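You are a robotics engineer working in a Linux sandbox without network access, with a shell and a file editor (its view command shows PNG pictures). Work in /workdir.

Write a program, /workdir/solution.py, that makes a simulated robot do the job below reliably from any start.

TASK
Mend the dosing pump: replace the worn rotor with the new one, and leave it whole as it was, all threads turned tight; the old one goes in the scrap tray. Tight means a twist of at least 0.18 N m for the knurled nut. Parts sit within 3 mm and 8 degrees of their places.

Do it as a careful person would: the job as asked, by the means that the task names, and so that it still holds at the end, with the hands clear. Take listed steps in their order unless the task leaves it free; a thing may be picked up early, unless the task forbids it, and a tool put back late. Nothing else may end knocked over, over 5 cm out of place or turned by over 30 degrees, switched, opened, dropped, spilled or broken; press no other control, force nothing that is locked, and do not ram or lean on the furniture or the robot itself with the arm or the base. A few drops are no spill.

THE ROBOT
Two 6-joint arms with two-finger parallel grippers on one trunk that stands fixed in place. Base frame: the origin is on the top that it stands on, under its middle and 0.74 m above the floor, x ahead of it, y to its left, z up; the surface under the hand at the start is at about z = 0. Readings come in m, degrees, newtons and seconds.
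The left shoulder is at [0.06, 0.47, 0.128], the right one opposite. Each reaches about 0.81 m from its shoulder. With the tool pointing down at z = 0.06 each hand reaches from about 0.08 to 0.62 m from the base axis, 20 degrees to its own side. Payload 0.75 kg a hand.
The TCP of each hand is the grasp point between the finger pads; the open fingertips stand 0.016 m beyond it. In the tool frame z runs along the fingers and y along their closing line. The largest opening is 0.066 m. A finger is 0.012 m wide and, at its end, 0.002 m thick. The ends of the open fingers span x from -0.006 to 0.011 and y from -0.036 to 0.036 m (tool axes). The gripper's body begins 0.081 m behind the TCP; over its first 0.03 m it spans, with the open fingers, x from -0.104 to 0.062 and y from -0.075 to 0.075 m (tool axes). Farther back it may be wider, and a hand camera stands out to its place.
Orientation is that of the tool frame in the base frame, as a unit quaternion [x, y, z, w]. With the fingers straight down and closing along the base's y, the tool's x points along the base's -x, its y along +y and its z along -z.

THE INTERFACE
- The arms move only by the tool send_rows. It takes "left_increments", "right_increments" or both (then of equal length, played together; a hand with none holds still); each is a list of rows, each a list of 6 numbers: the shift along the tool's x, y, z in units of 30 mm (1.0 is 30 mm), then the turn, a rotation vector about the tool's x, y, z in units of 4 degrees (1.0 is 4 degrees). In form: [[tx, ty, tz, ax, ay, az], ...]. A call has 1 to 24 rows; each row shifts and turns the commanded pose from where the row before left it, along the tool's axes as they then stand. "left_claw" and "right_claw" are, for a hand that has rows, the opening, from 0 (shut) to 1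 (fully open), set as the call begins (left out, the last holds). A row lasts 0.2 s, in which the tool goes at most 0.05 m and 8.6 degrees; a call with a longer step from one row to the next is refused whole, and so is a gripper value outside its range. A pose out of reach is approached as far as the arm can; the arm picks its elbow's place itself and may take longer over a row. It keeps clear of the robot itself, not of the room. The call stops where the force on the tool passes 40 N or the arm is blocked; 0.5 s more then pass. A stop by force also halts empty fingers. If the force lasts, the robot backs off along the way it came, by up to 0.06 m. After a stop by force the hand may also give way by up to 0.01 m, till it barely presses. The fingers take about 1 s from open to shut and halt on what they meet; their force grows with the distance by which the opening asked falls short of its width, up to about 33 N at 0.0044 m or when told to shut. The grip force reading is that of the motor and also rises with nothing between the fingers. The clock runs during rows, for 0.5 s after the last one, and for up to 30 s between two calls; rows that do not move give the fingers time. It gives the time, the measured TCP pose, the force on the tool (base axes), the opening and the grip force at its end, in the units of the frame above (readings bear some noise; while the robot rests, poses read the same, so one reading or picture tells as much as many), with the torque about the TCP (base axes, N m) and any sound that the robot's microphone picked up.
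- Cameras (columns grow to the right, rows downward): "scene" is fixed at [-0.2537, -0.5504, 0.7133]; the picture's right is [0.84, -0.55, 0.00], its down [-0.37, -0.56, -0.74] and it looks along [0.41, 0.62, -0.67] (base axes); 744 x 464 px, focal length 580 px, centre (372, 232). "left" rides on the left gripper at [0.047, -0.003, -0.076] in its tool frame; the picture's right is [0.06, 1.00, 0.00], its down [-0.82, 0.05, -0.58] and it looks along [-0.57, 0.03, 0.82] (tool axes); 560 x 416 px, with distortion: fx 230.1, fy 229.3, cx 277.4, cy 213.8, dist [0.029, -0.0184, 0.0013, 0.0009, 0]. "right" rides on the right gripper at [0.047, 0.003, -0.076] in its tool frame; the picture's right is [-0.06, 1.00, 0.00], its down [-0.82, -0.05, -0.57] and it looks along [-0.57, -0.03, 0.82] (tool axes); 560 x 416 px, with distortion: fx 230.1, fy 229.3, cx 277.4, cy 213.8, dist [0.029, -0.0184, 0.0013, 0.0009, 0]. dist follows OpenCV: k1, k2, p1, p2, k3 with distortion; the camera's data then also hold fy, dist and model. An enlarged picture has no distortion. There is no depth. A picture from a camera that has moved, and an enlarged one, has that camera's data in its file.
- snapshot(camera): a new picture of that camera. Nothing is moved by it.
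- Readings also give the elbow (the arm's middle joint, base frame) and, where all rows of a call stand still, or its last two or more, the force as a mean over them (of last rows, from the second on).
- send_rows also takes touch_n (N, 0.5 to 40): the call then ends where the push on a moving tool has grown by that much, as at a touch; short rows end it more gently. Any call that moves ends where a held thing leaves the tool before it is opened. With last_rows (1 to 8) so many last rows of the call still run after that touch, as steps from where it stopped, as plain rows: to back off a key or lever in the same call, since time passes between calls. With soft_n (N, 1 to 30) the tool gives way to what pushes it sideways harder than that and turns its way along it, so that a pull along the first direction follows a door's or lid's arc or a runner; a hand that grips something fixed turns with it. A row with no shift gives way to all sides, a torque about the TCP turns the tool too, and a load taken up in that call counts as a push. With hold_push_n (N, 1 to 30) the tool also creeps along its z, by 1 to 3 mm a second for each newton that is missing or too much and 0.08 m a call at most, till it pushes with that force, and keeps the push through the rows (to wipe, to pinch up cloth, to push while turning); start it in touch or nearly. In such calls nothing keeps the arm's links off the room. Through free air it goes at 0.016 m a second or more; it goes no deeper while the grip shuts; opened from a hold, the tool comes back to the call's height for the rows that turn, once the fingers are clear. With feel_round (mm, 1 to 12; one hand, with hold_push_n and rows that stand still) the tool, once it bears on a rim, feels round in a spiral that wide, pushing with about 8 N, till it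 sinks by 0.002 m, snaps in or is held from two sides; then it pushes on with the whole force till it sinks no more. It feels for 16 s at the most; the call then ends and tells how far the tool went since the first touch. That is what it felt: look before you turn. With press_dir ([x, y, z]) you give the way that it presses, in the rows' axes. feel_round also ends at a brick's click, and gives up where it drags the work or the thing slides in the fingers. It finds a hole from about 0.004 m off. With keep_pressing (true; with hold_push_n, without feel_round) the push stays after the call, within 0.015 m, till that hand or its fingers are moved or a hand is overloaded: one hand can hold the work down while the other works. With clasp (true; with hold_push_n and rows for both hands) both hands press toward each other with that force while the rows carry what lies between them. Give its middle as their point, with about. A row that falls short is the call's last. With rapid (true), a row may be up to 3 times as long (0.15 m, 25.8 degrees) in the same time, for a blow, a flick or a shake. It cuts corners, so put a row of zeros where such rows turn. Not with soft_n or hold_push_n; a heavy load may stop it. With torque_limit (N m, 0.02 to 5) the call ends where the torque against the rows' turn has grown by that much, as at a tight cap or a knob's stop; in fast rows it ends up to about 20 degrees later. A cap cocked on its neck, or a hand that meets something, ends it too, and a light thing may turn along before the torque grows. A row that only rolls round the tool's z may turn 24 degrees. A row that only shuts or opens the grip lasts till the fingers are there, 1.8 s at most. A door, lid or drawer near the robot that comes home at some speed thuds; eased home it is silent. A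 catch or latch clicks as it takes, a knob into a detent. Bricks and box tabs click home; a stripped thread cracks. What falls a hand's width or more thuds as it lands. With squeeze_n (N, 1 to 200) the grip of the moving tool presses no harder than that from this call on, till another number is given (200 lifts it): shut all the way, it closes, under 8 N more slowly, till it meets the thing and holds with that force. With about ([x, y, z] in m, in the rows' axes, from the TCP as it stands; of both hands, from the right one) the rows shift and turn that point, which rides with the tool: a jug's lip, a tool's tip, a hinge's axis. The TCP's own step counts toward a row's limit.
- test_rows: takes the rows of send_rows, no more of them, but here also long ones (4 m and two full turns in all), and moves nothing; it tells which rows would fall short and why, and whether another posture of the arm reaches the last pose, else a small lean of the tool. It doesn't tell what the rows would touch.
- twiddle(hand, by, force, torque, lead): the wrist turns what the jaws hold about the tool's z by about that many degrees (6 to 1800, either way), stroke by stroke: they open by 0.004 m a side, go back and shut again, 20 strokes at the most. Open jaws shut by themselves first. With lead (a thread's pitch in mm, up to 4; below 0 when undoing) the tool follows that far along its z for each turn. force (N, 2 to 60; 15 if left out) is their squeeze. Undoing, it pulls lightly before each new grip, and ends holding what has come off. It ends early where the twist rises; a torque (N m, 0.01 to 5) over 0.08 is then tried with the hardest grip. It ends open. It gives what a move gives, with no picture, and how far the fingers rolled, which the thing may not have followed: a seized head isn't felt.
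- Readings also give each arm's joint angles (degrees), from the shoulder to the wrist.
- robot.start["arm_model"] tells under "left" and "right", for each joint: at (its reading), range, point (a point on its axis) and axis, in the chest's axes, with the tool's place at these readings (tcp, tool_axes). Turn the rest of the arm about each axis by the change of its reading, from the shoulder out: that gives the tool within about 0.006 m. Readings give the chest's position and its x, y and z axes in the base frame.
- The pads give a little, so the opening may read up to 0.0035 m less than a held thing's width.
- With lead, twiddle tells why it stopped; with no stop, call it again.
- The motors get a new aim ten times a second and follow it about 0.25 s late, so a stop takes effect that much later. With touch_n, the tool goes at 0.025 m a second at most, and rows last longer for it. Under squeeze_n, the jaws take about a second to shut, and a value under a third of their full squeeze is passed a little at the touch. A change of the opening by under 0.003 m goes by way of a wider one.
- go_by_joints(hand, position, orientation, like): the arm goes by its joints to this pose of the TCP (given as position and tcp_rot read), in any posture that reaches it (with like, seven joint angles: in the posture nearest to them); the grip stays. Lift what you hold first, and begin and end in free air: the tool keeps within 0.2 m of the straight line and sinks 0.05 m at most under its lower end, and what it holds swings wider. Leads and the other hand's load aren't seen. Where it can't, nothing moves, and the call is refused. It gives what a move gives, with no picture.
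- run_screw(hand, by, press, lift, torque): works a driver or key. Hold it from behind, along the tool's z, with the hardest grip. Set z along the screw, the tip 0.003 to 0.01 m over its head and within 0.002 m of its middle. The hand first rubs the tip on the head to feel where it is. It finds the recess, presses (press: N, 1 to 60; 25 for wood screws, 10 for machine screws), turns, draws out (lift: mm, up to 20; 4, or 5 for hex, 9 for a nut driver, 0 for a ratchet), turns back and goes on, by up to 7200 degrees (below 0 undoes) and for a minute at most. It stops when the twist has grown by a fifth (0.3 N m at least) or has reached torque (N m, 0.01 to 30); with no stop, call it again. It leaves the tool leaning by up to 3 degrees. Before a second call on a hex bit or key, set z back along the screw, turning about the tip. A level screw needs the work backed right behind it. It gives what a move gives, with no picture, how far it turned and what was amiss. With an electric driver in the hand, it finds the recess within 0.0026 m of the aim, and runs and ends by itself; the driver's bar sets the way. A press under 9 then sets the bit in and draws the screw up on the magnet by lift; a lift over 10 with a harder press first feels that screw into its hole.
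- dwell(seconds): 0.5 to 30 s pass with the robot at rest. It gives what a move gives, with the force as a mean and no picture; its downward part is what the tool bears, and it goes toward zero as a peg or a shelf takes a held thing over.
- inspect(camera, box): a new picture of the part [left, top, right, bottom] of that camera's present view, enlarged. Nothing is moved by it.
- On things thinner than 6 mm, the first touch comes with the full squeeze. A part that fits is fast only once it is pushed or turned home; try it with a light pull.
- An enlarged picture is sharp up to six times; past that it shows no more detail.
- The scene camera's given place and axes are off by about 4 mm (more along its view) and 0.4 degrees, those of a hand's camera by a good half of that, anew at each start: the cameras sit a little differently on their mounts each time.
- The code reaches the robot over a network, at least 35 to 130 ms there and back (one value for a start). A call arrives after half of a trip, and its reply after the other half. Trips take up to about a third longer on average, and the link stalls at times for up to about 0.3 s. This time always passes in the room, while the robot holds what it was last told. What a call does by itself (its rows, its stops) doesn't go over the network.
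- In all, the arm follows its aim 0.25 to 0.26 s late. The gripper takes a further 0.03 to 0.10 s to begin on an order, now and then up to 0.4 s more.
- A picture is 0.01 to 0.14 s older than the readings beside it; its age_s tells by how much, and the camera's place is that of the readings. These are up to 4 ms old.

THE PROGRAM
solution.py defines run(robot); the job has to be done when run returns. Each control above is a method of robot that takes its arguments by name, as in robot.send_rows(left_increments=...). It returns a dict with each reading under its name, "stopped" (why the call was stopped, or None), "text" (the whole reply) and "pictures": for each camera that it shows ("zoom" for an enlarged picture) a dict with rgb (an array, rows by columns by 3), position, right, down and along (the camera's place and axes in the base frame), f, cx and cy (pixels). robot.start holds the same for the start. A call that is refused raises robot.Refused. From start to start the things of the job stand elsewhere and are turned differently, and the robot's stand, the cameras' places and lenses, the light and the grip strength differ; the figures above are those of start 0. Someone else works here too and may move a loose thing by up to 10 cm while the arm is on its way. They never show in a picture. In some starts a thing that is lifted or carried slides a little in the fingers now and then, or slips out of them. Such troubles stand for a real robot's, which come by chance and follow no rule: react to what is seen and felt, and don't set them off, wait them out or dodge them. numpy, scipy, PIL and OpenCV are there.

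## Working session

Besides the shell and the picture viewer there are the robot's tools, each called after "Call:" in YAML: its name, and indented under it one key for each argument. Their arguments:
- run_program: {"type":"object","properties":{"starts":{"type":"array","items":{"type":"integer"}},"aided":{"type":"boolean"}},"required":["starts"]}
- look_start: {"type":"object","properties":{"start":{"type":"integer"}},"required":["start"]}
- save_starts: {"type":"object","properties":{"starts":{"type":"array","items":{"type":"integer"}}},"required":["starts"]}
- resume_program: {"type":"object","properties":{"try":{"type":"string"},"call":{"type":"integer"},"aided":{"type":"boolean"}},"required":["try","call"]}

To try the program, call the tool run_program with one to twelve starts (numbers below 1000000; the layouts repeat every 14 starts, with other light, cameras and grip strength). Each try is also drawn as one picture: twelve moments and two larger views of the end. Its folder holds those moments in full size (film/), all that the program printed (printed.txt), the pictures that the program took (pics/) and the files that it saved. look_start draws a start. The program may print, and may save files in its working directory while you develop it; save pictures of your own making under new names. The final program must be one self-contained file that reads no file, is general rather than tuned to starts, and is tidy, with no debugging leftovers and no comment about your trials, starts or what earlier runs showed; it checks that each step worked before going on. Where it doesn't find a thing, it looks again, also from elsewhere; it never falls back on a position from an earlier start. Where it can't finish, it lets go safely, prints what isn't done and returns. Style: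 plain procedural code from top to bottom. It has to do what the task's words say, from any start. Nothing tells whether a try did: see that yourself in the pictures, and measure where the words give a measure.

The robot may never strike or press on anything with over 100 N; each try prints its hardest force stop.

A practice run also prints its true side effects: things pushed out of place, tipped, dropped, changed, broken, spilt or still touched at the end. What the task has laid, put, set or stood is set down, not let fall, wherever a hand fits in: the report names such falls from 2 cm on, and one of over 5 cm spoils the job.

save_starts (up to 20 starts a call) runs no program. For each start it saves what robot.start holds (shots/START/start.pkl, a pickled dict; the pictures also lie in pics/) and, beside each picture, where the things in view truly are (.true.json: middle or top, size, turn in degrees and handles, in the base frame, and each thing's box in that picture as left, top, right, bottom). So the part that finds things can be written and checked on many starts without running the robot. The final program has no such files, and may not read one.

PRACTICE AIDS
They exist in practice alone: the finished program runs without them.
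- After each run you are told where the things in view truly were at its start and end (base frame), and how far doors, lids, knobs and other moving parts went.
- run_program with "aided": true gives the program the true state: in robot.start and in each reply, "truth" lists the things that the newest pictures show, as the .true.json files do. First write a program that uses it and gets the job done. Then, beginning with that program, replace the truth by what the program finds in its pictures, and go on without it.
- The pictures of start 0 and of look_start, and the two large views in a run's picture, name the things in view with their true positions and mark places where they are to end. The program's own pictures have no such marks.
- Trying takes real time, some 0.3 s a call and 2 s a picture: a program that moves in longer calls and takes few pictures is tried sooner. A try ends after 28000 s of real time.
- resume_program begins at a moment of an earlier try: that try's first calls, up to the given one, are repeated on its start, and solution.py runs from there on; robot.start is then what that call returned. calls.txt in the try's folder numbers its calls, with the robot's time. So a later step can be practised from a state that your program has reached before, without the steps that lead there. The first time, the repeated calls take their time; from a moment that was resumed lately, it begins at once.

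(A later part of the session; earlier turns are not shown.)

```bash
cd /workdir; ls dev; wc -l dev/p*.py; cat dev/p1_geom.py
```

```text
ba1.pkl
ba2.pkl
build.sh
dbg.py
e1.py
e2.py
e3.py
e4.py
geo.py
kv.py
lib.py
lib0.py
mock.py
o1.txt
o2.txt
o3.txt
o4.txt
o5.txt
old
p1_geom.py
p2_vision.py
p3_arm.py
p4_find.py
p5_handle.py
p6_job.py
sub.py
t1.py
t10.py
t11.py
t2.py
t3.py
t4.py
t5.py
t6.py
t7.py
t8.py
t9.py
vis.py
x1.py
x10.py
x11.py
x12.py
x2.py
x3.py
x4.py
x5.py
x6.py
x7.py
x8.py
x9.py
  273 dev/p1_geom.py
  156 dev/p2_vision.py
  244 dev/p3_arm.py
  151 dev/p4_find.py
  307 dev/p5_handle.py
   39 dev/p6_job.py
 1170 total
"""Mend the dosing pump: nuts off, cover off, swap the rotor, cover on, nuts tight.

Lengths are in mm. A pose is a 4 x 4 matrix in the base frame. Things are found by fitting
the edges of simple solid models to pictures. The pump, which stands level on the bench, also
serves to measure how far each hand truly lies from its readings.
"""
from types import SimpleNamespace as Record

import cv2
import numpy as np
from numpy.linalg import inv, norm
from scipy.spatial import ConvexHull
from scipy.spatial.transform import Rotation


class Trouble(Exception):
    """A step that could not be done."""


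# ---------------------------------------------------------------- poses

def twist(v):
    """Pose from a shift and a rotation vector."""
    pose = np.eye(4)
    pose[:3, :3] = cv2.Rodrigues(np.array(v[3:], float))[0]
    pose[:3, 3] = v[:3]
    return pose


def untwist(pose):
    return np.r_[pose[:3, 3], Rotation.from_matrix(pose[:3, :3]).as_rotvec()]


def at(x=0, y=0, z=0, yaw=0):
    return twist([x, y, z, 0, 0, np.radians(yaw)])


def tipped(about_x=0, about_y=0):
    return twist([0, 0, 0, np.radians(about_x), np.radians(about_y), 0])


def from_axes(position, axes):
    return twist(np.r_[position, Rotation.from_matrix(np.transpose(axes)).as_rotvec()])


def apply(pose, points):
    return points @ pose[:3, :3].T + pose[:3, 3]


def yaw_of(pose):
    return np.degrees(np.arctan2(-pose[0, 1], pose[1, 1]))


def tilt_of(pose):
    return np.degrees(np.arccos(np.clip(pose[2, 2], -1, 1)))


def levelled(pose, z=None):
    return at(*pose[:2, 3], pose[2, 3] if z is None else z, yaw_of(pose))


def gap(a, b):
    """Level distance between two poses."""
    return norm(a[:2, 3] - b[:2, 3])


DOWN = tipped(about_y=180)


# ---------------------------------------------------------------- models

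def lathe(profile, x=0, y=0, sides=32):
    """Corners of a round solid with this (radius, height) profile."""
    a = np.arange(sides) * 2 * np.pi / sides
    return np.vstack([np.c_[x + r * np.cos(a), y + r * np.sin(a), np.full(sides, z)] for r, z in profile])


def prism(plan, heights):
    return np.vstack([np.c_[plan, np.full(len(plan), z)] for z in heights])


def block(half_x, half_y, heights, corner=0):
    """Corners of a box, with its upright edges rounded by `corner`."""
    angles = np.radians([15, 75, 105, 165, 195, 255, 285, 345] if corner else [45, 135, 225, 315])
    way = np.c_[np.cos(angles), np.sin(angles)]
    return prism(np.sign(way) * [half_x - corner, half_y - corner] + corner * way, heights)


def filled(low, high, step):
    """Points that fill a box."""
    sides = [np.linspace(a, b, int((b - a) / step + 1.5)) for a, b in zip(low, high)]
    return np.stack(np.meshgrid(*sides), -1).reshape(-1, 3)


def grid(reach, step):
    return filled([-reach, -reach, 0], [reach, reach, 0], step)


def planes_of(solids):
    return [np.unique(ConvexHull(points).equations.round(4), axis=0) for points in solids]


def placed(solids, pose):
    return [planes @ inv(pose) for planes in solids]


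def room(solids, points):
    """How far each point at least stays from the solids; below 0 inside one."""
    return np.min([(points @ planes[:, :3].T + planes[:, 3]).max(1) for planes in solids], axis=0)


def model(solids=(), glass=(), loops=(), hiders=()):
    """Edge model of convex parts. Glass hides nothing, hiders show no edge, loops are bare edges."""
    ends, normals = [], []
    for points in [*solids, *glass]:
        hull = ConvexHull(points)
        face, k = np.nonzero(hull.neighbors > np.arange(len(hull.neighbors))[:, None])
        pair = hull.equations[np.c_[face, hull.neighbors[face, k]], :3]
        bent = (pair[:, 0] * pair[:, 1]).sum(1) < 0.9995
        ends.append(points[np.c_[hull.simplices[face, (k + 1) % 3], hull.simplices[face, (k + 2) % 3]]][bent])
        normals.append(pair[bent])
    for points in loops:
        ends.append(np.stack([points, np.roll(points, -1, 0)], 1)[:len(points) if len(points) > 2 else 1])
        normals.append(np.zeros_like(ends[-1]))
    return Record(ends=np.vstack(ends), normals=np.vstack(normals), opaque=planes_of([*solids, *hiders]),
                  bulk=planes_of([*solids, *glass, *hiders]), corners=np.vstack([*solids, *glass, *loops, *hiders]))


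def pump_model():
    solids = [np.vstack([block(56, 46, [4, 62], 3), block(54, 44, [64.8], 3)]),
              lathe([(36.85, 64), (36.85, 84)], sides=48)]
    loops = [block(85, 60, [4]), lathe([(31, 84)], sides=48)]
    for side in (-1, 1):
        solids.append(lathe([(8.9, 64), (8.9, 84)], x=side * 46))
        solids.append(lathe([(3, 84), (3, 99), (1.8, 100)], x=side * 46, sides=20))
        for profile in ([(5.75, 20), (5.75, 45.9)], [(4, 45.9), (4, 53.5), (3.2, 59)]):
            solids.append(apply(at(side * 20, 0, 75.5) @ tipped(about_x=90), lathe(profile, sides=24)))
        loops += [lathe([(3.2, 5.5)], side * 73.2, y, 16) for y in (-47, 47)]
    return model(solids, loops=loops, hiders=[block(84.5, 59.5, [0, 3.5])])


def rotor_model():
    corner = np.array([[19.6, 4], [18.9, 5.75], [17.3, 6.5], [8.1, 8]])
    plate = np.vstack([corner * signs for signs in ([1, 1], [-1, 1], [-1, -1], [1, -1])])
    handle = np.vstack([block(10.55, 5.7, [15.8, 30.7]), block(9.95, 5.1, [31.3])])
    rollers = [lathe([(5.8, 2), (5.8, 13.8)], x, sides=24) for x in (-16, 16)]
    return model([block(8.1, 8.1, [0, 15.85]), prism(plate, [0, 2]), prism(plate, [13.8, 15.8]), handle, *rollers])


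def nut_model():
    rims = [lathe([(r, z)], sides=24) for r, z in ((13, 20), (13, 30), (11.55, 31.5))]
    for rim in rims:
        rim[1::2, :2] *= 1 - 1 / rim[0, 0]
    return model([lathe([(6.9, 0), (6.9, 20)])], loops=rims,
                 hiders=[lathe([(11.9, 20.1), (11.9, 30), (10.45, 31.4)], sides=24)])


def cover_model():
    return model(glass=[block(57, 38, [0, 4]), lathe([(19.85, 4.5), (19.85, 19.5)])],
                 loops=[lathe([(3.55, 2.4)], x, sides=16) for x in (-46, 46)])


def tray_model(half, height):
    wall = block(3, half - 3, [0, height]) + [half - 3.5, 0, 0]
    return model(loops=[block(half, half, [z], 10) for z in (0.5, height)],
                 hiders=[apply(at(yaw=yaw), wall) for yaw in (0, 90, 180, 270)])


def leaflet_model():
    return model([np.array([[x, y, z] for x in (-210, 210) for y, z in ((-96.5, 0), (96.5, 0), (52, 265))])])


def finger_corners(opening, back, margin=0):
    """Both fingers in the tool frame, from their tips to `back` mm behind the tips."""
    tip = np.array([[-1, 0, 15.5], [8.8, 0, 15.5], [8.8, 1.5, 15.5], [-1, 1.5, 15.5]])
    flare = np.array([[-0.344, 0.089, -1], [0.21, 0.089, -1], [0.21, 0.403, -1], [-0.344, 0.403, -1]])
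    tip = tip + margin * np.array([[-1, -1, 1], [1, -1, 1], [1, 1, 1], [-1, 1, 1]])
    corners = np.vstack([tip, tip + back * flare]) + [0, opening / 2, 0]
    return [corners, corners * [1, -1, 1]]


GRIPPER_BODY = [filled([-28, -75, -115], [28, 75, -72], 15), filled([-108, -28, -160], [62, 28, -78], 18),
                filled([-35, -35, -240], [35, 35, -160], 24)]
TRUNK = planes_of([lathe([(46, 0), (46, 35), (28, 75)], sides=12),
                   apply(at(30) @ tipped(about_y=-18), lathe([(17, 60), (20, 800)], sides=8))])
ARM_FOOT = lathe([(110, 0), (110, 15), (60, 110)], sides=12)

STUD_X, STUD_TOP, SHAFT_TOP = 46, 100, 80
ROTOR_SEAT, COVER_SEAT, NUT_SEAT, NUT_FREE, PITCH = 66, 84, 88, 94, 1
TRAY_FLOOR = 4


# ---------------------------------------------------------------- the things of the job

def like(*colour):
    """A tint that answers to this colour, however bright."""
    hue = np.diff(np.log(colour))
    return lambda logs: 2.5 * np.exp(-4 * ((np.diff(logs) - hue) ** 2).sum(-1) / (hue ** 2).sum())


def dark(logs):
    return -1.7 * logs.mean(-1)


def bright(logs):
    return 2.5 * logs.mean(-1)


def bluish(logs):
    return 6 * (logs[..., 2] - logs[..., 0])


def box_probes(half_x, half_y, z, inset, outset, pose=at()):
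    """Pairs of points just inside and just outside a level rectangle."""
    shares = (-0.8, -0.3, 0.3, 0.8)
    return [apply(pose, np.array([point for side in (-1, 1) for share in shares for point in (
        (side * (half_x + by), share * half_y, z), (share * half_x, side * (half_y + by), z))])) for by in (-inset, outset)]


def knob_probes(z, *places):
    return [np.vstack([lathe([(radius, z)], x, sides=10) for x in places]) for radius in (9, 21)]


def grips(height, *sides):
    """Ways to hold a part from above: (yaws, opening to come with, width when held), the best first."""
    return [Record(pose=at(z=height, yaw=yaw) @ DOWN, open=opening, width=width, rank=rank)
            for rank, (yaws, opening, width) in enumerate(sides) for yaw in yaws]


def thing(name, shape, tint, probes, step, symmetry, turns, enough=0.45, ways=(), on=None, pose=None):
    """A thing of the job. Its pose is given on the pump or hand that it is `on`, else in the base frame.

    It is sought every `step` mm and over `symmetry` degrees for a place where its tint is stronger at
    the inner probes than at the outer ones. There, its edges are fitted from each of `turns` on.
    """
    return Record(name=name, shape=shape, tint=tint, probes=probes, step=step, symmetry=symmetry, turns=turns,
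                  enough=enough, grips=ways, on=on, pose=pose)


def list_things(cell):
    near = (-6, -3, 0, 3, 6)
    cell.pump = thing('pump', pump_model(), dark, knob_probes(NUT_SEAT + 26, -STUD_X, STUD_X), 4, 180,
                      np.add.outer([0, 180], near).ravel(), 0.4)
    face = at(0, -22.25, 132.5) @ tipped(about_x=60.7)
    cell.leaflet = thing('leaflet', leaflet_model(), bright, box_probes(210, 152, 0, 12, 14, face), 12, 360, near, 0.6)
    cell.scrap = thing('scrap tray', tray_model(74.5, 29), like(210, 72, 68), box_probes(75, 75, 15, 14, 18), 8, 90, near)
    cell.spares = thing('spares tray', tray_model(99.5, 13), like(235, 195, 62), box_probes(100, 100, 7, 12, 14), 8, 90, near)
    rotor = dict(shape=rotor_model(), probes=box_probes(16, 6, 18, 4, 14), step=4, symmetry=180, turns=(-14, -7, 0, 7, 14),
                 enough=0.4, ways=grips(34, ((0, 180), 30, 11), ((90, 270), 40, 20.5)))
    cell.new = thing('new rotor', tint=like(70, 115, 205), **rotor)
    cell.worn = thing('worn rotor', tint=like(150, 115, 80), on=cell.pump, pose=at(z=ROTOR_SEAT), **rotor)
    cell.cover = thing('cover', cover_model(), bluish, box_probes(57, 38, 3, 6, 6), 4, 180, near, 0.4,
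                       grips(22, ((90, 270), 56, 39), ((0, 180), 56, 39)), cell.pump, at(z=COVER_SEAT))
    cell.nuts = [thing('nut', nut_model(), dark, knob_probes(26, 0), 4, 20, range(-15, 15, 4), 0.45,
                       grips(28, (range(0, 360, 30), 40, 25)), cell.pump, at(x, 0, NUT_SEAT)) for x in (STUD_X, -STUD_X)]
    cell.parts = [cell.new, cell.worn, cell.cover, *cell.nuts]
    cell.things = [cell.pump, cell.leaflet, cell.scrap, cell.spares, *cell.parts]


def pose_of(thing):
    return thing.pose if thing.on is None else thing.on.pose @ thing.pose


def set_pose(thing, pose, on):
    thing.on, thing.pose = on, pose if on is None else inv(on.pose) @ pose


def corners_of(thing):
    return apply(pose_of(thing), thing.shape.corners)


def known(cell, but=()):
    return [t for t in cell.things if (t.on or t).pose is not None and all(t is not other for other in but)]
```

```bash
cd /workdir/dev; cat p2_vision.py p3_arm.py
```

```text
# ---------------------------------------------------------------- seeing

def prepared(shot, pose):
    """A picture with its camera's pose and its edge maps."""
    rgb = shot['rgb'].astype(np.float32)
    fine = np.sqrt(cv2.GaussianBlur(rgb, (0, 0), 0.9) + 4)
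    rough = cv2.GaussianBlur(fine, (0, 0), 1.2)
    gx, gy = cv2.Sobel(rough, -1, 1, 0) / 8, cv2.Sobel(rough, -1, 0, 1) / 8
    strength = (gx * gx + gy * gy).sum(2) + 0.09 ** 2
    grain = np.dstack([(gx * gx - gy * gy).sum(2) / strength, 2 * (gx * gy).sum(2) / strength])
    return Record(rgb=rgb, pose=pose, f=shot['f'], centre=np.array([shot['cx'], shot['cy']]) - 0.5,
                  size=np.array(rgb.shape[1::-1]), hiders=[], grain=cv2.GaussianBlur(grain, (0, 0), 1),
                  gx=cv2.Sobel(fine, -1, 1, 0) / 8, gy=cv2.Sobel(fine, -1, 0, 1) / 8)


def pixels(pic, points):
    seen = apply(inv(pic.pose), points)
    return seen[..., :2] / np.maximum(seen[..., 2:], 1) * pic.f + pic.centre


def on_level(pic, uv, z):
    """Where the rays through these pixels meet the level z."""
    rays = np.c_[(uv - pic.centre) / pic.f, np.ones(len(uv))] @ pic.pose[:3, :3].T
    return pic.pose[:3, 3] + rays * ((z - pic.pose[2, 3]) / np.minimum(rays[:, 2:], -1e-3))


def sample(image, uv, beyond=0):
    return cv2.remap(image, uv.astype(np.float32), None, cv2.INTER_LINEAR, borderValue=beyond)


def hidden(solids, eye, points):
    """Which points have one of the solids between them and the eye."""
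    points = points + 0.5 * (eye - points) / norm(eye - points, axis=1, keepdims=True)
    covered = np.zeros(len(points), bool)
    for planes in solids:
        start = points @ planes[:, :3].T + planes[:, 3] + 0.1
        slope = planes[:, :3] @ eye + planes[:, 3] + 0.1 - start
        crossing = -start / np.where(np.abs(slope) < 1e-9, 1e-9, slope)
        enter = np.where(slope < 0, crossing, 0).max(1).clip(0, None)
        covered |= enter < np.where(slope >= 0, crossing, 1).min(1).clip(None, 1)
    return covered


def outline(pic, shape, pose, step=4):
    """Points on a model's edges that should show in the picture, their normals in it, and their share of all."""
    eye = pic.pose[:3, 3]
    facing = np.einsum('ijk,ik->ij', shape.normals, apply(inv(pose), eye) - shape.ends[:, 0]) >= 0
    sharp = (shape.normals[:, 0] * shape.normals[:, 1]).sum(1) < 0.6
    ends = apply(pose, shape.ends[(facing[:, 0] != facing[:, 1]) | (facing.all(1) & sharp)])
    along = np.diff(pixels(pic, ends), axis=1)[:, 0]
    length = norm(along, axis=1).clip(1e-6, 2000)
    marks = np.arange(step / 2, length.sum(), step)
    k = np.searchsorted(np.cumsum(length), marks)
    points = ends[k, 1] + (ends[k, 0] - ends[k, 1]) * ((np.cumsum(length)[k] - marks) / length[k])[:, None]
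    uv = pixels(pic, points)
    bare = ~hidden(placed(shape.opaque, pose), eye, points)
    shown = bare & ((uv > 3) & (uv < pic.size - 4)).all(1)
    shown[shown] = ~hidden(pic.hiders, eye, points[shown])
    along = along[k[shown]]
    return points[shown], along[:, ::-1] * [-1, 1] / norm(along, axis=1, keepdims=True), shown.sum() / max(bare.sum(), 1)


def nearest_edges(pic, uv, normals, reach):
    """Offset along each normal to the likeliest edge, and how clear that edge is (0 to 1)."""
    steps = np.arange(-reach, reach + 0.01, 0.5)
    n = normals[:, None]
    t = n[..., ::-1] * [1, -1]
    lines = [uv[:, None] + n * steps[:, None] + t * aside for aside in (-1.5, 0, 1.5)]
    gx, gy = (sum(sample(g, line) for line in lines) / 3 for g in (pic.gx, pic.gy))
    edge = (norm(gx * n[..., :1] + gy * n[..., 1:], axis=2) - 1.5 * norm(gx * t[..., :1] + gy * t[..., 1:], axis=2))
    before, here, after = edge[:, :-2], edge[:, 1:-1], edge[:, 2:]
    peak = np.where((here >= before) & (here > after), here.clip(0), 0)
    best = (peak / (peak + 0.3) * np.exp(-1.4 * (steps[1:-1] / reach) ** 2)).argmax(1)
    k = np.arange(len(uv)), best
    between = (before[k] - after[k]) / np.minimum(before[k] - 2 * here[k] + after[k], -1e-6)
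    return steps[best + 1] + 0.25 * between.clip(-1, 1), peak[k] ** 2 / (peak[k] ** 2 + 0.01)


def spread(shift, lift, tilt, yaw):
    """Covariance of a pose in its own axes, from mm and degrees."""
    return np.diag(np.r_[shift, shift, lift, np.radians([tilt, tilt, yaw])] ** 2)


def fit(pic, shape, guess, doubt):
    """Refine a pose till the model's edges lie on the picture's. The score is the share of them that do."""
    pose, prior = guess, inv(doubt)
    for reach in (8, 6, 4, 3, 2, 2):
        points, normals, share = outline(pic, shape, pose)
        if len(points) < 25:
            return Record(pose=guess, doubt=doubt, score=0, share=0)
        offset, clear = nearest_edges(pic, pixels(pic, points), normals, reach)
        seen = apply(inv(pic.pose), points)
        pull = np.c_[normals, -(normals * seen[:, :2]).sum(1) / seen[:, 2]] * (pic.f / seen[:, 2:])
        pull = pull @ (inv(pic.pose) @ pose)[:3, :3]
        slope = np.c_[pull, np.cross(apply(inv(pose), points), pull)]
        step, away = np.zeros(6), untwist(inv(guess) @ pose)
        for _ in range(6):
            weight = clear / (1 + ((offset - slope @ step) / (0.25 * reach)) ** 2) ** 2 / 4
            certainty = slope.T @ (slope * weight[:, None]) + prior
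            step = np.linalg.solve(certainty, slope.T @ (weight * offset) - prior @ away)
        pose = pose @ twist(step)
    return Record(pose=pose, doubt=inv(certainty), score=np.mean(clear * (np.abs(offset - slope @ step) < 1)), share=share)


def slide(pic, shape, guess, shifts):
    """The shift of a pose (in base axes) at which its edges agree best with the picture."""
    points, normals, _ = outline(pic, shape, guess, 7)
    if len(points) < 12:
        return 0, guess
    grain = sample(pic.grain, pixels(pic, points + shifts[:, None]))
    wanted = np.c_[normals[:, 0] ** 2 - normals[:, 1] ** 2, 2 * normals[:, 0] * normals[:, 1]]
    scores = np.einsum('ijk,jk->i', grain, wanted) / len(points)
    return scores.max(), at(*shifts[scores.argmax()]) @ guess


def search(pic, shape, guesses, reach, doubt, keep=3):
    """Best fit from several guesses, each of which may be off by `reach` mm on the level."""
    hiders = [planes for planes in pic.hiders if hidden([planes], pic.pose[:3, 3], surroundings(shape, guesses[0], reach)).any()]
    pic = Record(**{**vars(pic), 'hiders': hiders})
    step = max(2.5 * norm(guesses[0][:3, 3] - pic.pose[:3, 3]) / pic.f, reach / 30)
    tries = sorted((slide(pic, shape, guess, grid(reach, step)) for guess in guesses), key=lambda t: -t[0])
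    starts = [guesses[0]] + [pose for _, pose in tries[:keep]]
    return max((fit(pic, shape, pose, doubt) for pose in starts), key=lambda found: found.score * min(found.share / 0.3, 1))


def surroundings(shape, pose, reach):
    """Points that fill the space in and round a model."""
    low, high = shape.corners.min(0) - [reach, reach, 0], shape.corners.max(0) + [reach, reach, 0]
    return apply(pose, filled(low, high, max(high - low) / 14))


def likely_places(pic, thing, middle, reach):
    """Up to four places round `middle` where the picture shows the thing's tint in the thing's form."""
    inner = thing.probes[0]
    tint = cv2.GaussianBlur(thing.tint(np.log(pic.rgb + 8)).astype(np.float32), (0, 0), 1)
    uv = np.dstack(np.meshgrid(*[np.arange(1.5, n, 4) for n in pic.size]))
    behind = hidden(pic.hiders, pic.pose[:3, 3], on_level(pic, uv.reshape(-1, 2), middle[2] + inner[:, 2].mean()))
    tint[cv2.resize(behind.reshape(uv.shape[:2]).astype(np.uint8), tint.shape[::-1]) > 0] = np.nan
    spots = middle + grid(reach, max(thing.step, reach / 88))
    scored = []
    for yaw in np.arange(0, thing.symmetry, np.degrees(thing.step / norm(inner[:, :2], axis=1).max())):
        inside, outside = (sample(tint, pixels(pic, apply(at(yaw=yaw), p) + spots[:, None]), np.nan) for p in thing.probes)
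        score = np.nan_to_num(np.tanh(inside - outside)).mean(1)
        scored += [(score[k], at(*spots[k], yaw)) for k in np.argsort(-score)[:60]]
    scored.sort(key=lambda t: -t[0])
    places = []
    for score, pose in scored:
        if len(places) < 4 and score > max(0.25, 0.7 * scored[0][0]) and all(gap(pose, p) > 5 * thing.step for p in places):
            places.append(pose)
    return places


def camera_pose(shot):
    return from_axes(np.array(shot['position']) * 1000, [shot['right'], shot['down'], shot['along']])


# ---------------------------------------------------------------- the arms

JOINTS = [0, 1, 3, 4, 5, 6]
DEAD_BAND = np.radians([0.18, 0.85, 0.3, 0.12, 0.22, 0.18])
FULL_OPENING, FULL_SQUEEZE, LIGHT_SQUEEZE = 66, 200, 14
WRIST_RANGE = 145


def new_hand(cell, name):
    """A hand's state. Its error is six joint offsets and a shift; its pose is where the tool truly is."""
    start = cell.robot.start
    arm, chest = start['arm_model'][name], np.array(start['chest position'])
    axes = np.array(arm['axis'])[JOINTS]
    hand = Record(cell=cell, name=name, zero=np.radians(arm['at'])[JOINTS], limits=np.radians(arm['range'])[JOINTS],
                  points=(np.array(arm['point'])[JOINTS] + chest) * 1000, axes=axes / norm(axes, axis=1, keepdims=True),
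                  tool=from_axes((arm['tcp'] + chest) * 1000, arm['tool_axes']),
                  error=np.zeros(9), doubt=np.diag(np.r_[np.radians([3] * 6), 8, 8, 8] ** 2),
                  measured_at=None, part=None, grip=None)
    note(hand, start)
    hand.aim = hand.q
    hand.foot = at(*hand.points[0, :2])
    hand.lens = prepared(start['pictures'][name], None)
    hand.mount = inv(hand.pose) @ camera_pose(start['pictures'][name])
    return hand


def forward(hand, q):
    """Tool pose, Jacobian and the joints' places at these joint angles."""
    pose, axes, points = np.eye(4), [], []
    for axis, point, angle in zip(hand.axes, hand.points, q - hand.zero):
        axes.append(pose[:3, :3] @ axis)
        points.append(apply(pose, point))
        link = twist(np.r_[point, axis * angle])
        link[:3, 3] -= link[:3, :3] @ point
        pose = pose @ link
    pose = pose @ hand.tool
    return pose, np.vstack([np.cross(axes, pose[:3, 3] - np.array(points)).T, np.transpose(axes)]), points


def solve(hand, pose, q):
    """Joint angles near q for this pose, or None."""
    scale = np.r_[[1 / 300] * 3, 1, 1, 1]
    for _ in range(25):
        here, slope, _ = forward(hand, q)
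        miss = np.r_[pose[:3, 3] - here[:3, 3], untwist(pose @ inv(here))[3:]] * scale
        if norm(miss) < 1e-5:
            return q
        step = np.linalg.lstsq(slope * scale[:, None], miss, rcond=1e-4)[0]
        q = q + step * min(1, 0.4 / np.abs(step).max())
    return None


def note(hand, reply):
    """Take over the readings of a reply."""
    pose = twist(np.r_[np.array(reply[hand.name + '_position']) * 1000,
                       Rotation.from_quat(reply[hand.name + '_tcp_rot']).as_rotvec()])
    q = np.radians(reply[hand.name + '_joint angles'])[JOINTS]
    finer = solve(hand, pose, q)
    hand.q = q if finer is None else finer
    hand.pose = tool_pose(hand, hand.q)
    hand.opening = reply[hand.name + '_opening'] * 1000
    hand.twist = reply[hand.name + '_moment'][2]


def tool_pose(hand, q):
    """Where the tool truly is at these readings."""
    return at(*hand.error[6:]) @ forward(hand, q + hand.error[:6])[0]


def bearing(hand, pose):
    """The direction from an arm's foot to a pose; at this yaw, the wrist is in the middle of its range."""
    return np.degrees(np.arctan2(*(pose[:2, 3] - hand.foot[:2, 3])[::-1]))


def posture(hand, pose, near=None):
    """The readings at which the tool truly has this pose, or None if it is out of reach."""
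    if near is None:
        way = bearing(hand, pose)
        turns = np.array([way - bearing(hand, hand.tool), (yaw_of(pose) - way + 180) % 360 - 180]) * np.sign(hand.axes[[0, 5], 2])
        near = np.radians([np.degrees(hand.zero[0]) + turns[0], 15, 85, 0, 80, turns[1]])
    q = solve(hand, at(*-hand.error[6:]) @ pose, near + hand.error[:6])
    if q is None:
        return None
    q = (q - hand.error[:6] + np.pi) % (2 * np.pi) - np.pi
    spare = np.radians([3, 3, 12, 3, 3, 3])
    return q if (q > hand.limits[:, 0] + spare).all() and (q < hand.limits[:, 1] - spare).all() else None


def send(hand, rows, **options):
    """Play rows and tell whether they were stopped. Raises Trouble if the held part has left the fingers."""
    reply = hand.cell.robot.send_rows(**{hand.name + '_increments': np.array(rows, float).tolist()}, **options)
    note(hand, reply)
    if reply['stopped']:
        hand.aim = hand.q
    if hand.part is not None and hand.opening < 0.5 * hand.grip.width:
        part = let_go(hand)
        part.lost = True
        raise Trouble(f'the {part.name} has left the fingers')
    return bool(reply['stopped'])


def let_go(hand, on=None):
    part, hand.part = hand.part, None
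    set_pose(part, pose_of(part), on)
    return part


def rows_between(hand, aims):
    poses = [forward(hand, q)[0] for q in aims]
    return [untwist(inv(a) @ b) / np.r_[[30] * 3, [np.radians(4)] * 3] for a, b in zip(poses, poses[1:])]


def drive(hand, path, **options):
    """Play a list of joint readings, and tell whether it was stopped.

    Friction holds each joint anywhere within a dead band round its aim. So each aim leads by that
    band, on the side that the joint moves to.
    """
    for first in range(0, len(path), 24):
        was, slack = hand.q, np.clip(hand.aim - hand.q, -DEAD_BAND, DEAD_BAND)
        aims = [was + slack]
        for q in path[first:first + 24]:
            slack = np.where(np.abs(q - was) > np.radians(0.04), DEAD_BAND * np.sign(q - was), slack)
            aims.append(q + slack)
            was = q
        if send(hand, rows_between(hand, aims), **options):
            return True
        hand.aim = hand.q + np.clip(aims[-1] - hand.q, -DEAD_BAND, DEAD_BAND)
    return False


def line(hand, start, goal, step):
    """Joint readings along a straight line from the readings `start` to the goal, or None."""
    end = posture(hand, goal)
    if end is None:
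        return None
    origin, turn = tool_pose(hand, start)[:3, 3], np.degrees(np.abs(end - start))
    count = int(max(norm(goal[:3, 3] - origin) / step, turn[5] / 7, (turn[0] + turn[5]) / 6.5, turn[3:5].sum() / 4)) + 1
    path = []
    for share in np.arange(1, count + 1) / count:
        near = start + share * (end - start)
        pose = tool_pose(hand, near)
        pose[:3, 3] = origin + share * (goal[:3, 3] - origin)
        q = posture(hand, pose, near)
        path.append(near if q is None else q)
    return path


def move(hand, goal, step=22, **options):
    """Go straight to the goal in rows of `step` mm, and tell whether the hand was stopped."""
    path = line(hand, hand.q, goal, step)
    if path is None:
        raise Trouble(f'a pose is out of the reach of the {hand.name} hand')
    return drive(hand, path, **options)


def settle(hand, goal, within=0.8, tries=4):
    """Nudge the tool till it stands at the goal."""
    for _ in range(tries):
        miss = untwist(inv(goal) @ hand.pose)
        if norm(miss[:2]) < within and abs(miss[2]) < 1 + within and np.degrees(norm(miss[3:])) < 0.4 + within:
            return
        move(hand, goal, step=8)


def set_claw(hand, width, squeeze=FULL_SQUEEZE, then=()):
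    """Set the fingers, with the aim back where the hand stands lest the joints creep on; then play more rows."""
    rows = rows_between(hand, [hand.aim, hand.q]) + [[0] * 6] * (2 if width and len(then) else 4) + list(then)
    hand.aim = hand.q
    return send(hand, rows, squeeze_n=squeeze, **{hand.name + '_claw': float(min(width / FULL_OPENING, 1))})


def wrist_angle(hand):
    """The wrist's roll in degrees, clockwise as seen from above."""
    return -np.degrees(hand.q[5]) * np.sign(hand.axes[5, 2])


def roll(hand, degrees, width=None, squeeze=FULL_SQUEEZE):
    """Turn the wrist alone, after setting the fingers if a width is given. Gives how far it turned."""
    before, count = wrist_angle(hand), int(abs(degrees) / 22) + 1
    rows = [[0, 0, 0, 0, 0, degrees / count / 4]] * count
    send(hand, rows) if width is None else set_claw(hand, width, squeeze, rows)
    hand.aim = np.r_[hand.aim[:5], hand.q[5]]
    return wrist_angle(hand) - before


def arm_solids(hand):
    """Rough solids round an arm as it stands."""
    ball = lathe([(30, -40), (50, 0), (30, 40)], sides=8)
    joints = forward(hand, hand.q + hand.error[:6])[2]
    links = [np.vstack([joints[a] + ball, joints[b] + ball]) for a, b in ((1, 2), (2, 4))]
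    return planes_of(links + [apply(hand.pose, part) for part in GRIPPER_BODY + finger_corners(hand.opening, 75, 5)])


def fixed_solids(cell):
    return TRUNK + planes_of([apply(hand.foot, ARM_FOOT) for hand in cell.hands])


# ---------------------------------------------------------------- getting about

def obstacles(cell, but=()):
    return fixed_solids(cell) + [s for t in known(cell, but) for s in placed(t.shape.bulk, pose_of(t))]


def clearance(solids, tool, opening, margin, load=None):
    """The room to spare round a gripper at this pose, if its fingers and load are to keep `margin`."""
    slim = [side for back in range(0, 70, 6) for side in finger_corners(opening, back)]
    if load is not None:
        slim.append(apply(load.pose, surroundings(load.shape, at(), 0)))
    return min(room(solids, apply(tool, np.vstack(slim))).min() - margin,
               room(solids, apply(tool, np.vstack(GRIPPER_BODY))).min() - 12)


def raised(pose, z):
    return at(z=max(z - pose[2, 3], 0)) @ pose


def parking(hand):
    return at(220, 0, 300) @ hand.foot @ DOWN


def travel(hand, goal):
    """Go up, across and down to the goal, by the lowest way that is clear. The other hand makes way first."""
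    for other in hand.cell.hands:
        if other is not hand and gap(other.pose, parking(other)) > 80 and gap(goal, parking(hand)) > 80:
            travel(other, parking(other))
    solids, routes = obstacles(hand.cell, [hand.part]), []
    for z in (60, 85, 110, 135, 150, 165, 200, 250, 300):
        up = raised(hand.pose, z)
        start = posture(hand, up, hand.q) if z > hand.pose[2, 3] else hand.q
        path = None if start is None else line(hand, start, raised(goal, z), 20)
        if path is not None:
            spare = min(clearance(solids, tool_pose(hand, q), hand.opening, 12, hand.part) for q in path)
            routes.append((round(spare), -z))
            if spare > 0:
                break
    if not routes:
        raise Trouble(f'a pose is out of the reach of the {hand.name} hand')
    z = -max(routes)[1]
    for pose, step in ((raised(hand.pose, z), 12), (raised(goal, z), 22), (goal, 12)):
        if norm(untwist(inv(pose) @ hand.pose) * [1, 1, 1, 57, 57, 57]) > 4 and move(hand, pose, step):
            raise Trouble(f'the {hand.name} hand was stopped on its way')
```

```bash
cd /workdir/dev; cat p4_find.py p6_job.py; cat build.sh
```

```text
# ---------------------------------------------------------------- finding things

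def look(cell, hand, points, thing=None, margin=12):
    """An enlarged picture of these points from a hand's camera, or with no hand from the scene camera.

    It comes with the solids that may hide the thing looked for.
    """
    lens = cell.scene if hand is None else Record(**{**vars(hand.lens), 'pose': hand.pose @ hand.mount})
    uv = pixels(lens, points).clip(0, lens.size)
    half = lens.size / 2 * np.clip(((np.ptp(uv, axis=0) + 2 * margin) / lens.size).max(), 1 / 5, 1)
    middle = ((uv.min(0) + uv.max(0)) / 2).clip(half, lens.size - half)
    reply = cell.robot.inspect(camera='scene' if hand is None else hand.name,
                               box=[int(round(v)) for v in (*(middle - half), *(middle + half))])
    pic = prepared(reply['pictures']['zoom'], lens.pose)
    pic.hiders = fixed_solids(cell) + [s for t in known(cell, [thing]) for s in placed(t.shape.opaque, pose_of(t))]
    for arm in cell.hands:
        pic.hiders += placed(planes_of(finger_corners(arm.opening, 75, 1)), arm.pose) if arm is hand else arm_solids(arm)
    return pic


def measure_mount(hand):
    """Find where the camera sits on the hand from the outline of the fingers."""
    fingers = finger_corners(hand.opening, 30)
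    shape = model(loops=[corners[list(edge)] for corners in fingers for edge in ((0, 1), (1, 2), (0, 4), (2, 6))])
    pic = look(hand.cell, hand, apply(hand.pose, np.vstack(finger_corners(hand.opening, 15))), margin=15)
    pic.hiders = []
    found = search(pic, shape, [hand.pose @ at(z=z) for z in (0, -5, -2.5, 2.5, 5)], 8, spread(4, 4, 0.15, 0.25))
    if found.score > 0.6:
        hand.mount = inv(found.pose) @ pic.pose
    return found.score > 0.6


def measure_hand(hand, nudged=0.05):
    """Correct the hand's error, and the place of a pump that may have been nudged so far, from a picture of the pump.

    Gives whether the pump was found, or None if too little of it is in view to tell.
    """
    pump, tool, first = hand.cell.pump, hand.pose, hand.measured_at is None
    drift = np.radians(0.06) + (0 if first else 0.004 * np.abs(hand.q - hand.measured_at))
    doubt = hand.doubt + np.diag(np.r_[drift * np.ones(6), 0.3, 0.3, 0.3] ** 2)
    slope = np.c_[forward(hand, hand.q + hand.error[:6])[1], np.eye(6, 3)]
    slope[:3] += np.cross(slope[3:].T, pump.pose[:3, 3] - tool[:3, 3]).T
    slope = -np.kron(np.eye(2), pump.pose[:3, :3].T) @ slope
    own, pump_doubt = slope @ doubt @ slope.T, spread(nudged, 0, 0, nudged)
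    pic = look(hand.cell, hand, corners_of(pump), pump, 40 if first else 8)
    if first:
        guesses = [pump.pose @ at(z=70) @ tipped(a, b) @ at(z=-70, yaw=yaw + flip)
                   for a in (-5, -2, 2, 5) for b in (-5, -2, 2, 5) for yaw in (-6, -2, 2, 6) for flip in (0,)]
        found = search(pic, pump.shape, guesses, 45, spread(20, 20, 4, 4), keep=8)
    elif outline(pic, pump.shape, pump.pose)[2] < 0.3:
        return None
    else:
        found = search(pic, pump.shape, [pump.pose], 8, own + pump_doubt, keep=1)
    if found.score < pump.enough:
        return False
    slid = pump_doubt @ inv(own + pump_doubt) @ untwist(inv(pump.pose) @ found.pose)
    pump.pose = pump.pose @ at(slid[0], slid[1], 0, np.degrees(slid[5]))
    for _ in range(4):
        miss = untwist(inv(pump.pose) @ hand.pose @ inv(tool) @ found.pose)
        hand.error = hand.error + doubt @ slope.T @ np.linalg.solve(own, miss)
        hand.pose = tool_pose(hand, hand.q)
    gain = doubt @ slope.T @ inv(own + pump_doubt)
    hand.doubt = doubt - gain @ (own + pump_doubt - found.doubt) @ gain.T
    hand.measured_at = hand.q
    return True


def calibrate(hand):
    """Before its first work, a hand looks at its own fingers and at the pump."""
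    if hand.measured_at is not None:
        return
    pump, side, mounted = hand.cell.pump, np.sign(hand.foot[1, 3]), False
    set_claw(hand, FULL_OPENING)
    for x, y in ((-10, 0), (-10, 50), (-10, 100), (30, 70), (-10, 140), (20, 180)):
        view = at(max(pump.pose[0, 3] + x, 110), pump.pose[1, 3] + side * y, 215) @ DOWN
        if gap(view, hand.foot) < 505:
            travel(hand, view)
            mounted = mounted or measure_mount(hand)
            if mounted and measure_hand(hand):
                return
    raise Trouble(f'the {hand.name} hand does not see the pump')


def nearest_hand(cell, pose):
    return min(cell.hands, key=lambda hand: gap(hand.foot, pose))


def lookouts(cell, middle, reach):
    """Yields the cameras (a hand, or None for the scene camera) as the hands go to places to look from."""
    yield None
    for x, y, yaw in ((0, 0.25, 0), (0, -0.25, 0), (0, 0.7, 0), (0, -0.7, 0), (0.4, 0.45, -45), (0.4, -0.45, 45), (-0.3, 0, 0)):
        spot = middle[:2] + reach * np.array([x, y])
        view = at(max(spot[0], 110 if abs(spot[1]) < 150 else 40), spot[1], 290 if reach > 200 else 200, yaw) @ DOWN
        hand = nearest_hand(cell, view)
        if posture(hand, view) is not None:
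            if cell.pump.pose is not None:
                calibrate(hand)
            travel(hand, view)
            yield hand
            yield None


def find(cell, thing, middle=(110, 0), reach=350):
    """Look for a thing that stands on the bench or in a tray, till it is found. Gives whether it was."""
    middle = np.r_[middle, TRAY_FLOOR / 2 if thing.grips else 0]
    for hand in lookouts(cell, middle, reach):
        rough = hand is not None and hand.measured_at is None
        doubt = spread(20, 20, 4, 5) if rough else spread(10, 3, 0.6, 5)
        finds = []
        for place in likely_places(look(cell, hand, middle + grid(reach, reach), thing), thing, middle, reach):
            pic = look(cell, hand, apply(place, thing.shape.corners), thing)
            finds.append(search(pic, thing.shape, [place @ at(yaw=yaw) for yaw in thing.turns], 3 * thing.step, doubt, keep=4))
        finds = [found for found in finds if found.score > thing.enough and found.share > 0.4]
        if finds:
            pose = max(finds, key=lambda found: found.score).pose
            set_pose(thing, levelled(pose, floor_at(cell, pose) if thing.grips else 0), None)
            thing.lost = False
            return True
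    return False


def floor_at(cell, pose):
    """The height of what a part at this place stands on."""
    for tray in (cell.scrap, cell.spares):
        if tray.pose is not None and np.abs((inv(tray.pose) @ pose)[:2, 3]).max() < tray.shape.corners.max():
            return TRAY_FLOOR
    return 0


def sight(hand, part, reach, doubt):
    """The pose at which a hand's camera sees a part that is about where it was thought to be, or None."""
    pose = pose_of(part)
    turns = part.turns if reach > 5 or part.symmetry < 90 else [0]
    found = search(look(hand.cell, hand, corners_of(part), part, 15 + 2 * reach), part.shape,
                   [pose @ at(yaw=yaw) for yaw in sorted(turns, key=abs)], reach, doubt)
    return found.pose if found.score > part.enough else None


def survey(cell):
    for hand in cell.hands:
        if move(hand, parking(hand)):
            raise Trouble(f'the {hand.name} hand was stopped on its way')
    find(cell, cell.leaflet)
    if not find(cell, cell.pump):
        raise Trouble('the pump is not to be seen')
    find(cell, cell.spares)
    for thing in (cell.scrap, cell.new):
        if not find(cell, thing):
            raise Trouble(f'the {thing.name} is not to be seen')


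# ---------------------------------------------------------------- the job

def set_aside(cell, part):
    if part.on is cell.pump and part.symmetry < 90:
        unscrew(cell, part)
    put_down(*bring(cell, part, free_spots(cell, part, pose_of(part))))


def scrap(cell, part):
    spots = [cell.scrap.pose @ at(x, y, TRAY_FLOOR, yaw) for x, y in ((0, 0), (25, 0), (-25, 0), (0, 25), (0, -25))
             for yaw in (0, 90, 180, 270)]
    put_down(*bring(cell, part, spots))


def mount(cell, part, seat, top):
    seats = [seat @ at(yaw=yaw) for yaw in range(0, 360, max(part.symmetry, 30))]
    hand, goal = bring(cell, part, [cell.pump.pose @ s for s in seats])
    insert(hand, inv(cell.pump.pose) @ goal, top)


def run(robot):
    cell = Record(robot=robot)
    cell.scene = prepared(robot.start['pictures']['scene'], camera_pose(robot.start['pictures']['scene']))
    cell.hands = [new_hand(cell, name) for name in ('left', 'right')]
    list_things(cell)
    survey(cell)
    studs = [nut.pose[0, 3] for nut in cell.nuts]
    for part in (*cell.nuts, cell.cover):
        set_aside(cell, part)
    scrap(cell, cell.worn)
    mount(cell, cell.new, at(z=ROTOR_SEAT), SHAFT_TOP)
    mount(cell, cell.cover, at(z=COVER_SEAT), STUD_TOP)
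    for nut, x in zip(cell.nuts, studs):
        mount(cell, nut, at(x, 0, NUT_FREE), STUD_TOP)
        tighten(cell, nut)
    for hand in cell.hands:
        travel(hand, parking(hand))
#!/bin/bash
cd /workdir/dev; cat p[0-9]_*.py "$@" > ../solution.py; python3 -m py_compile ../solution.py
```

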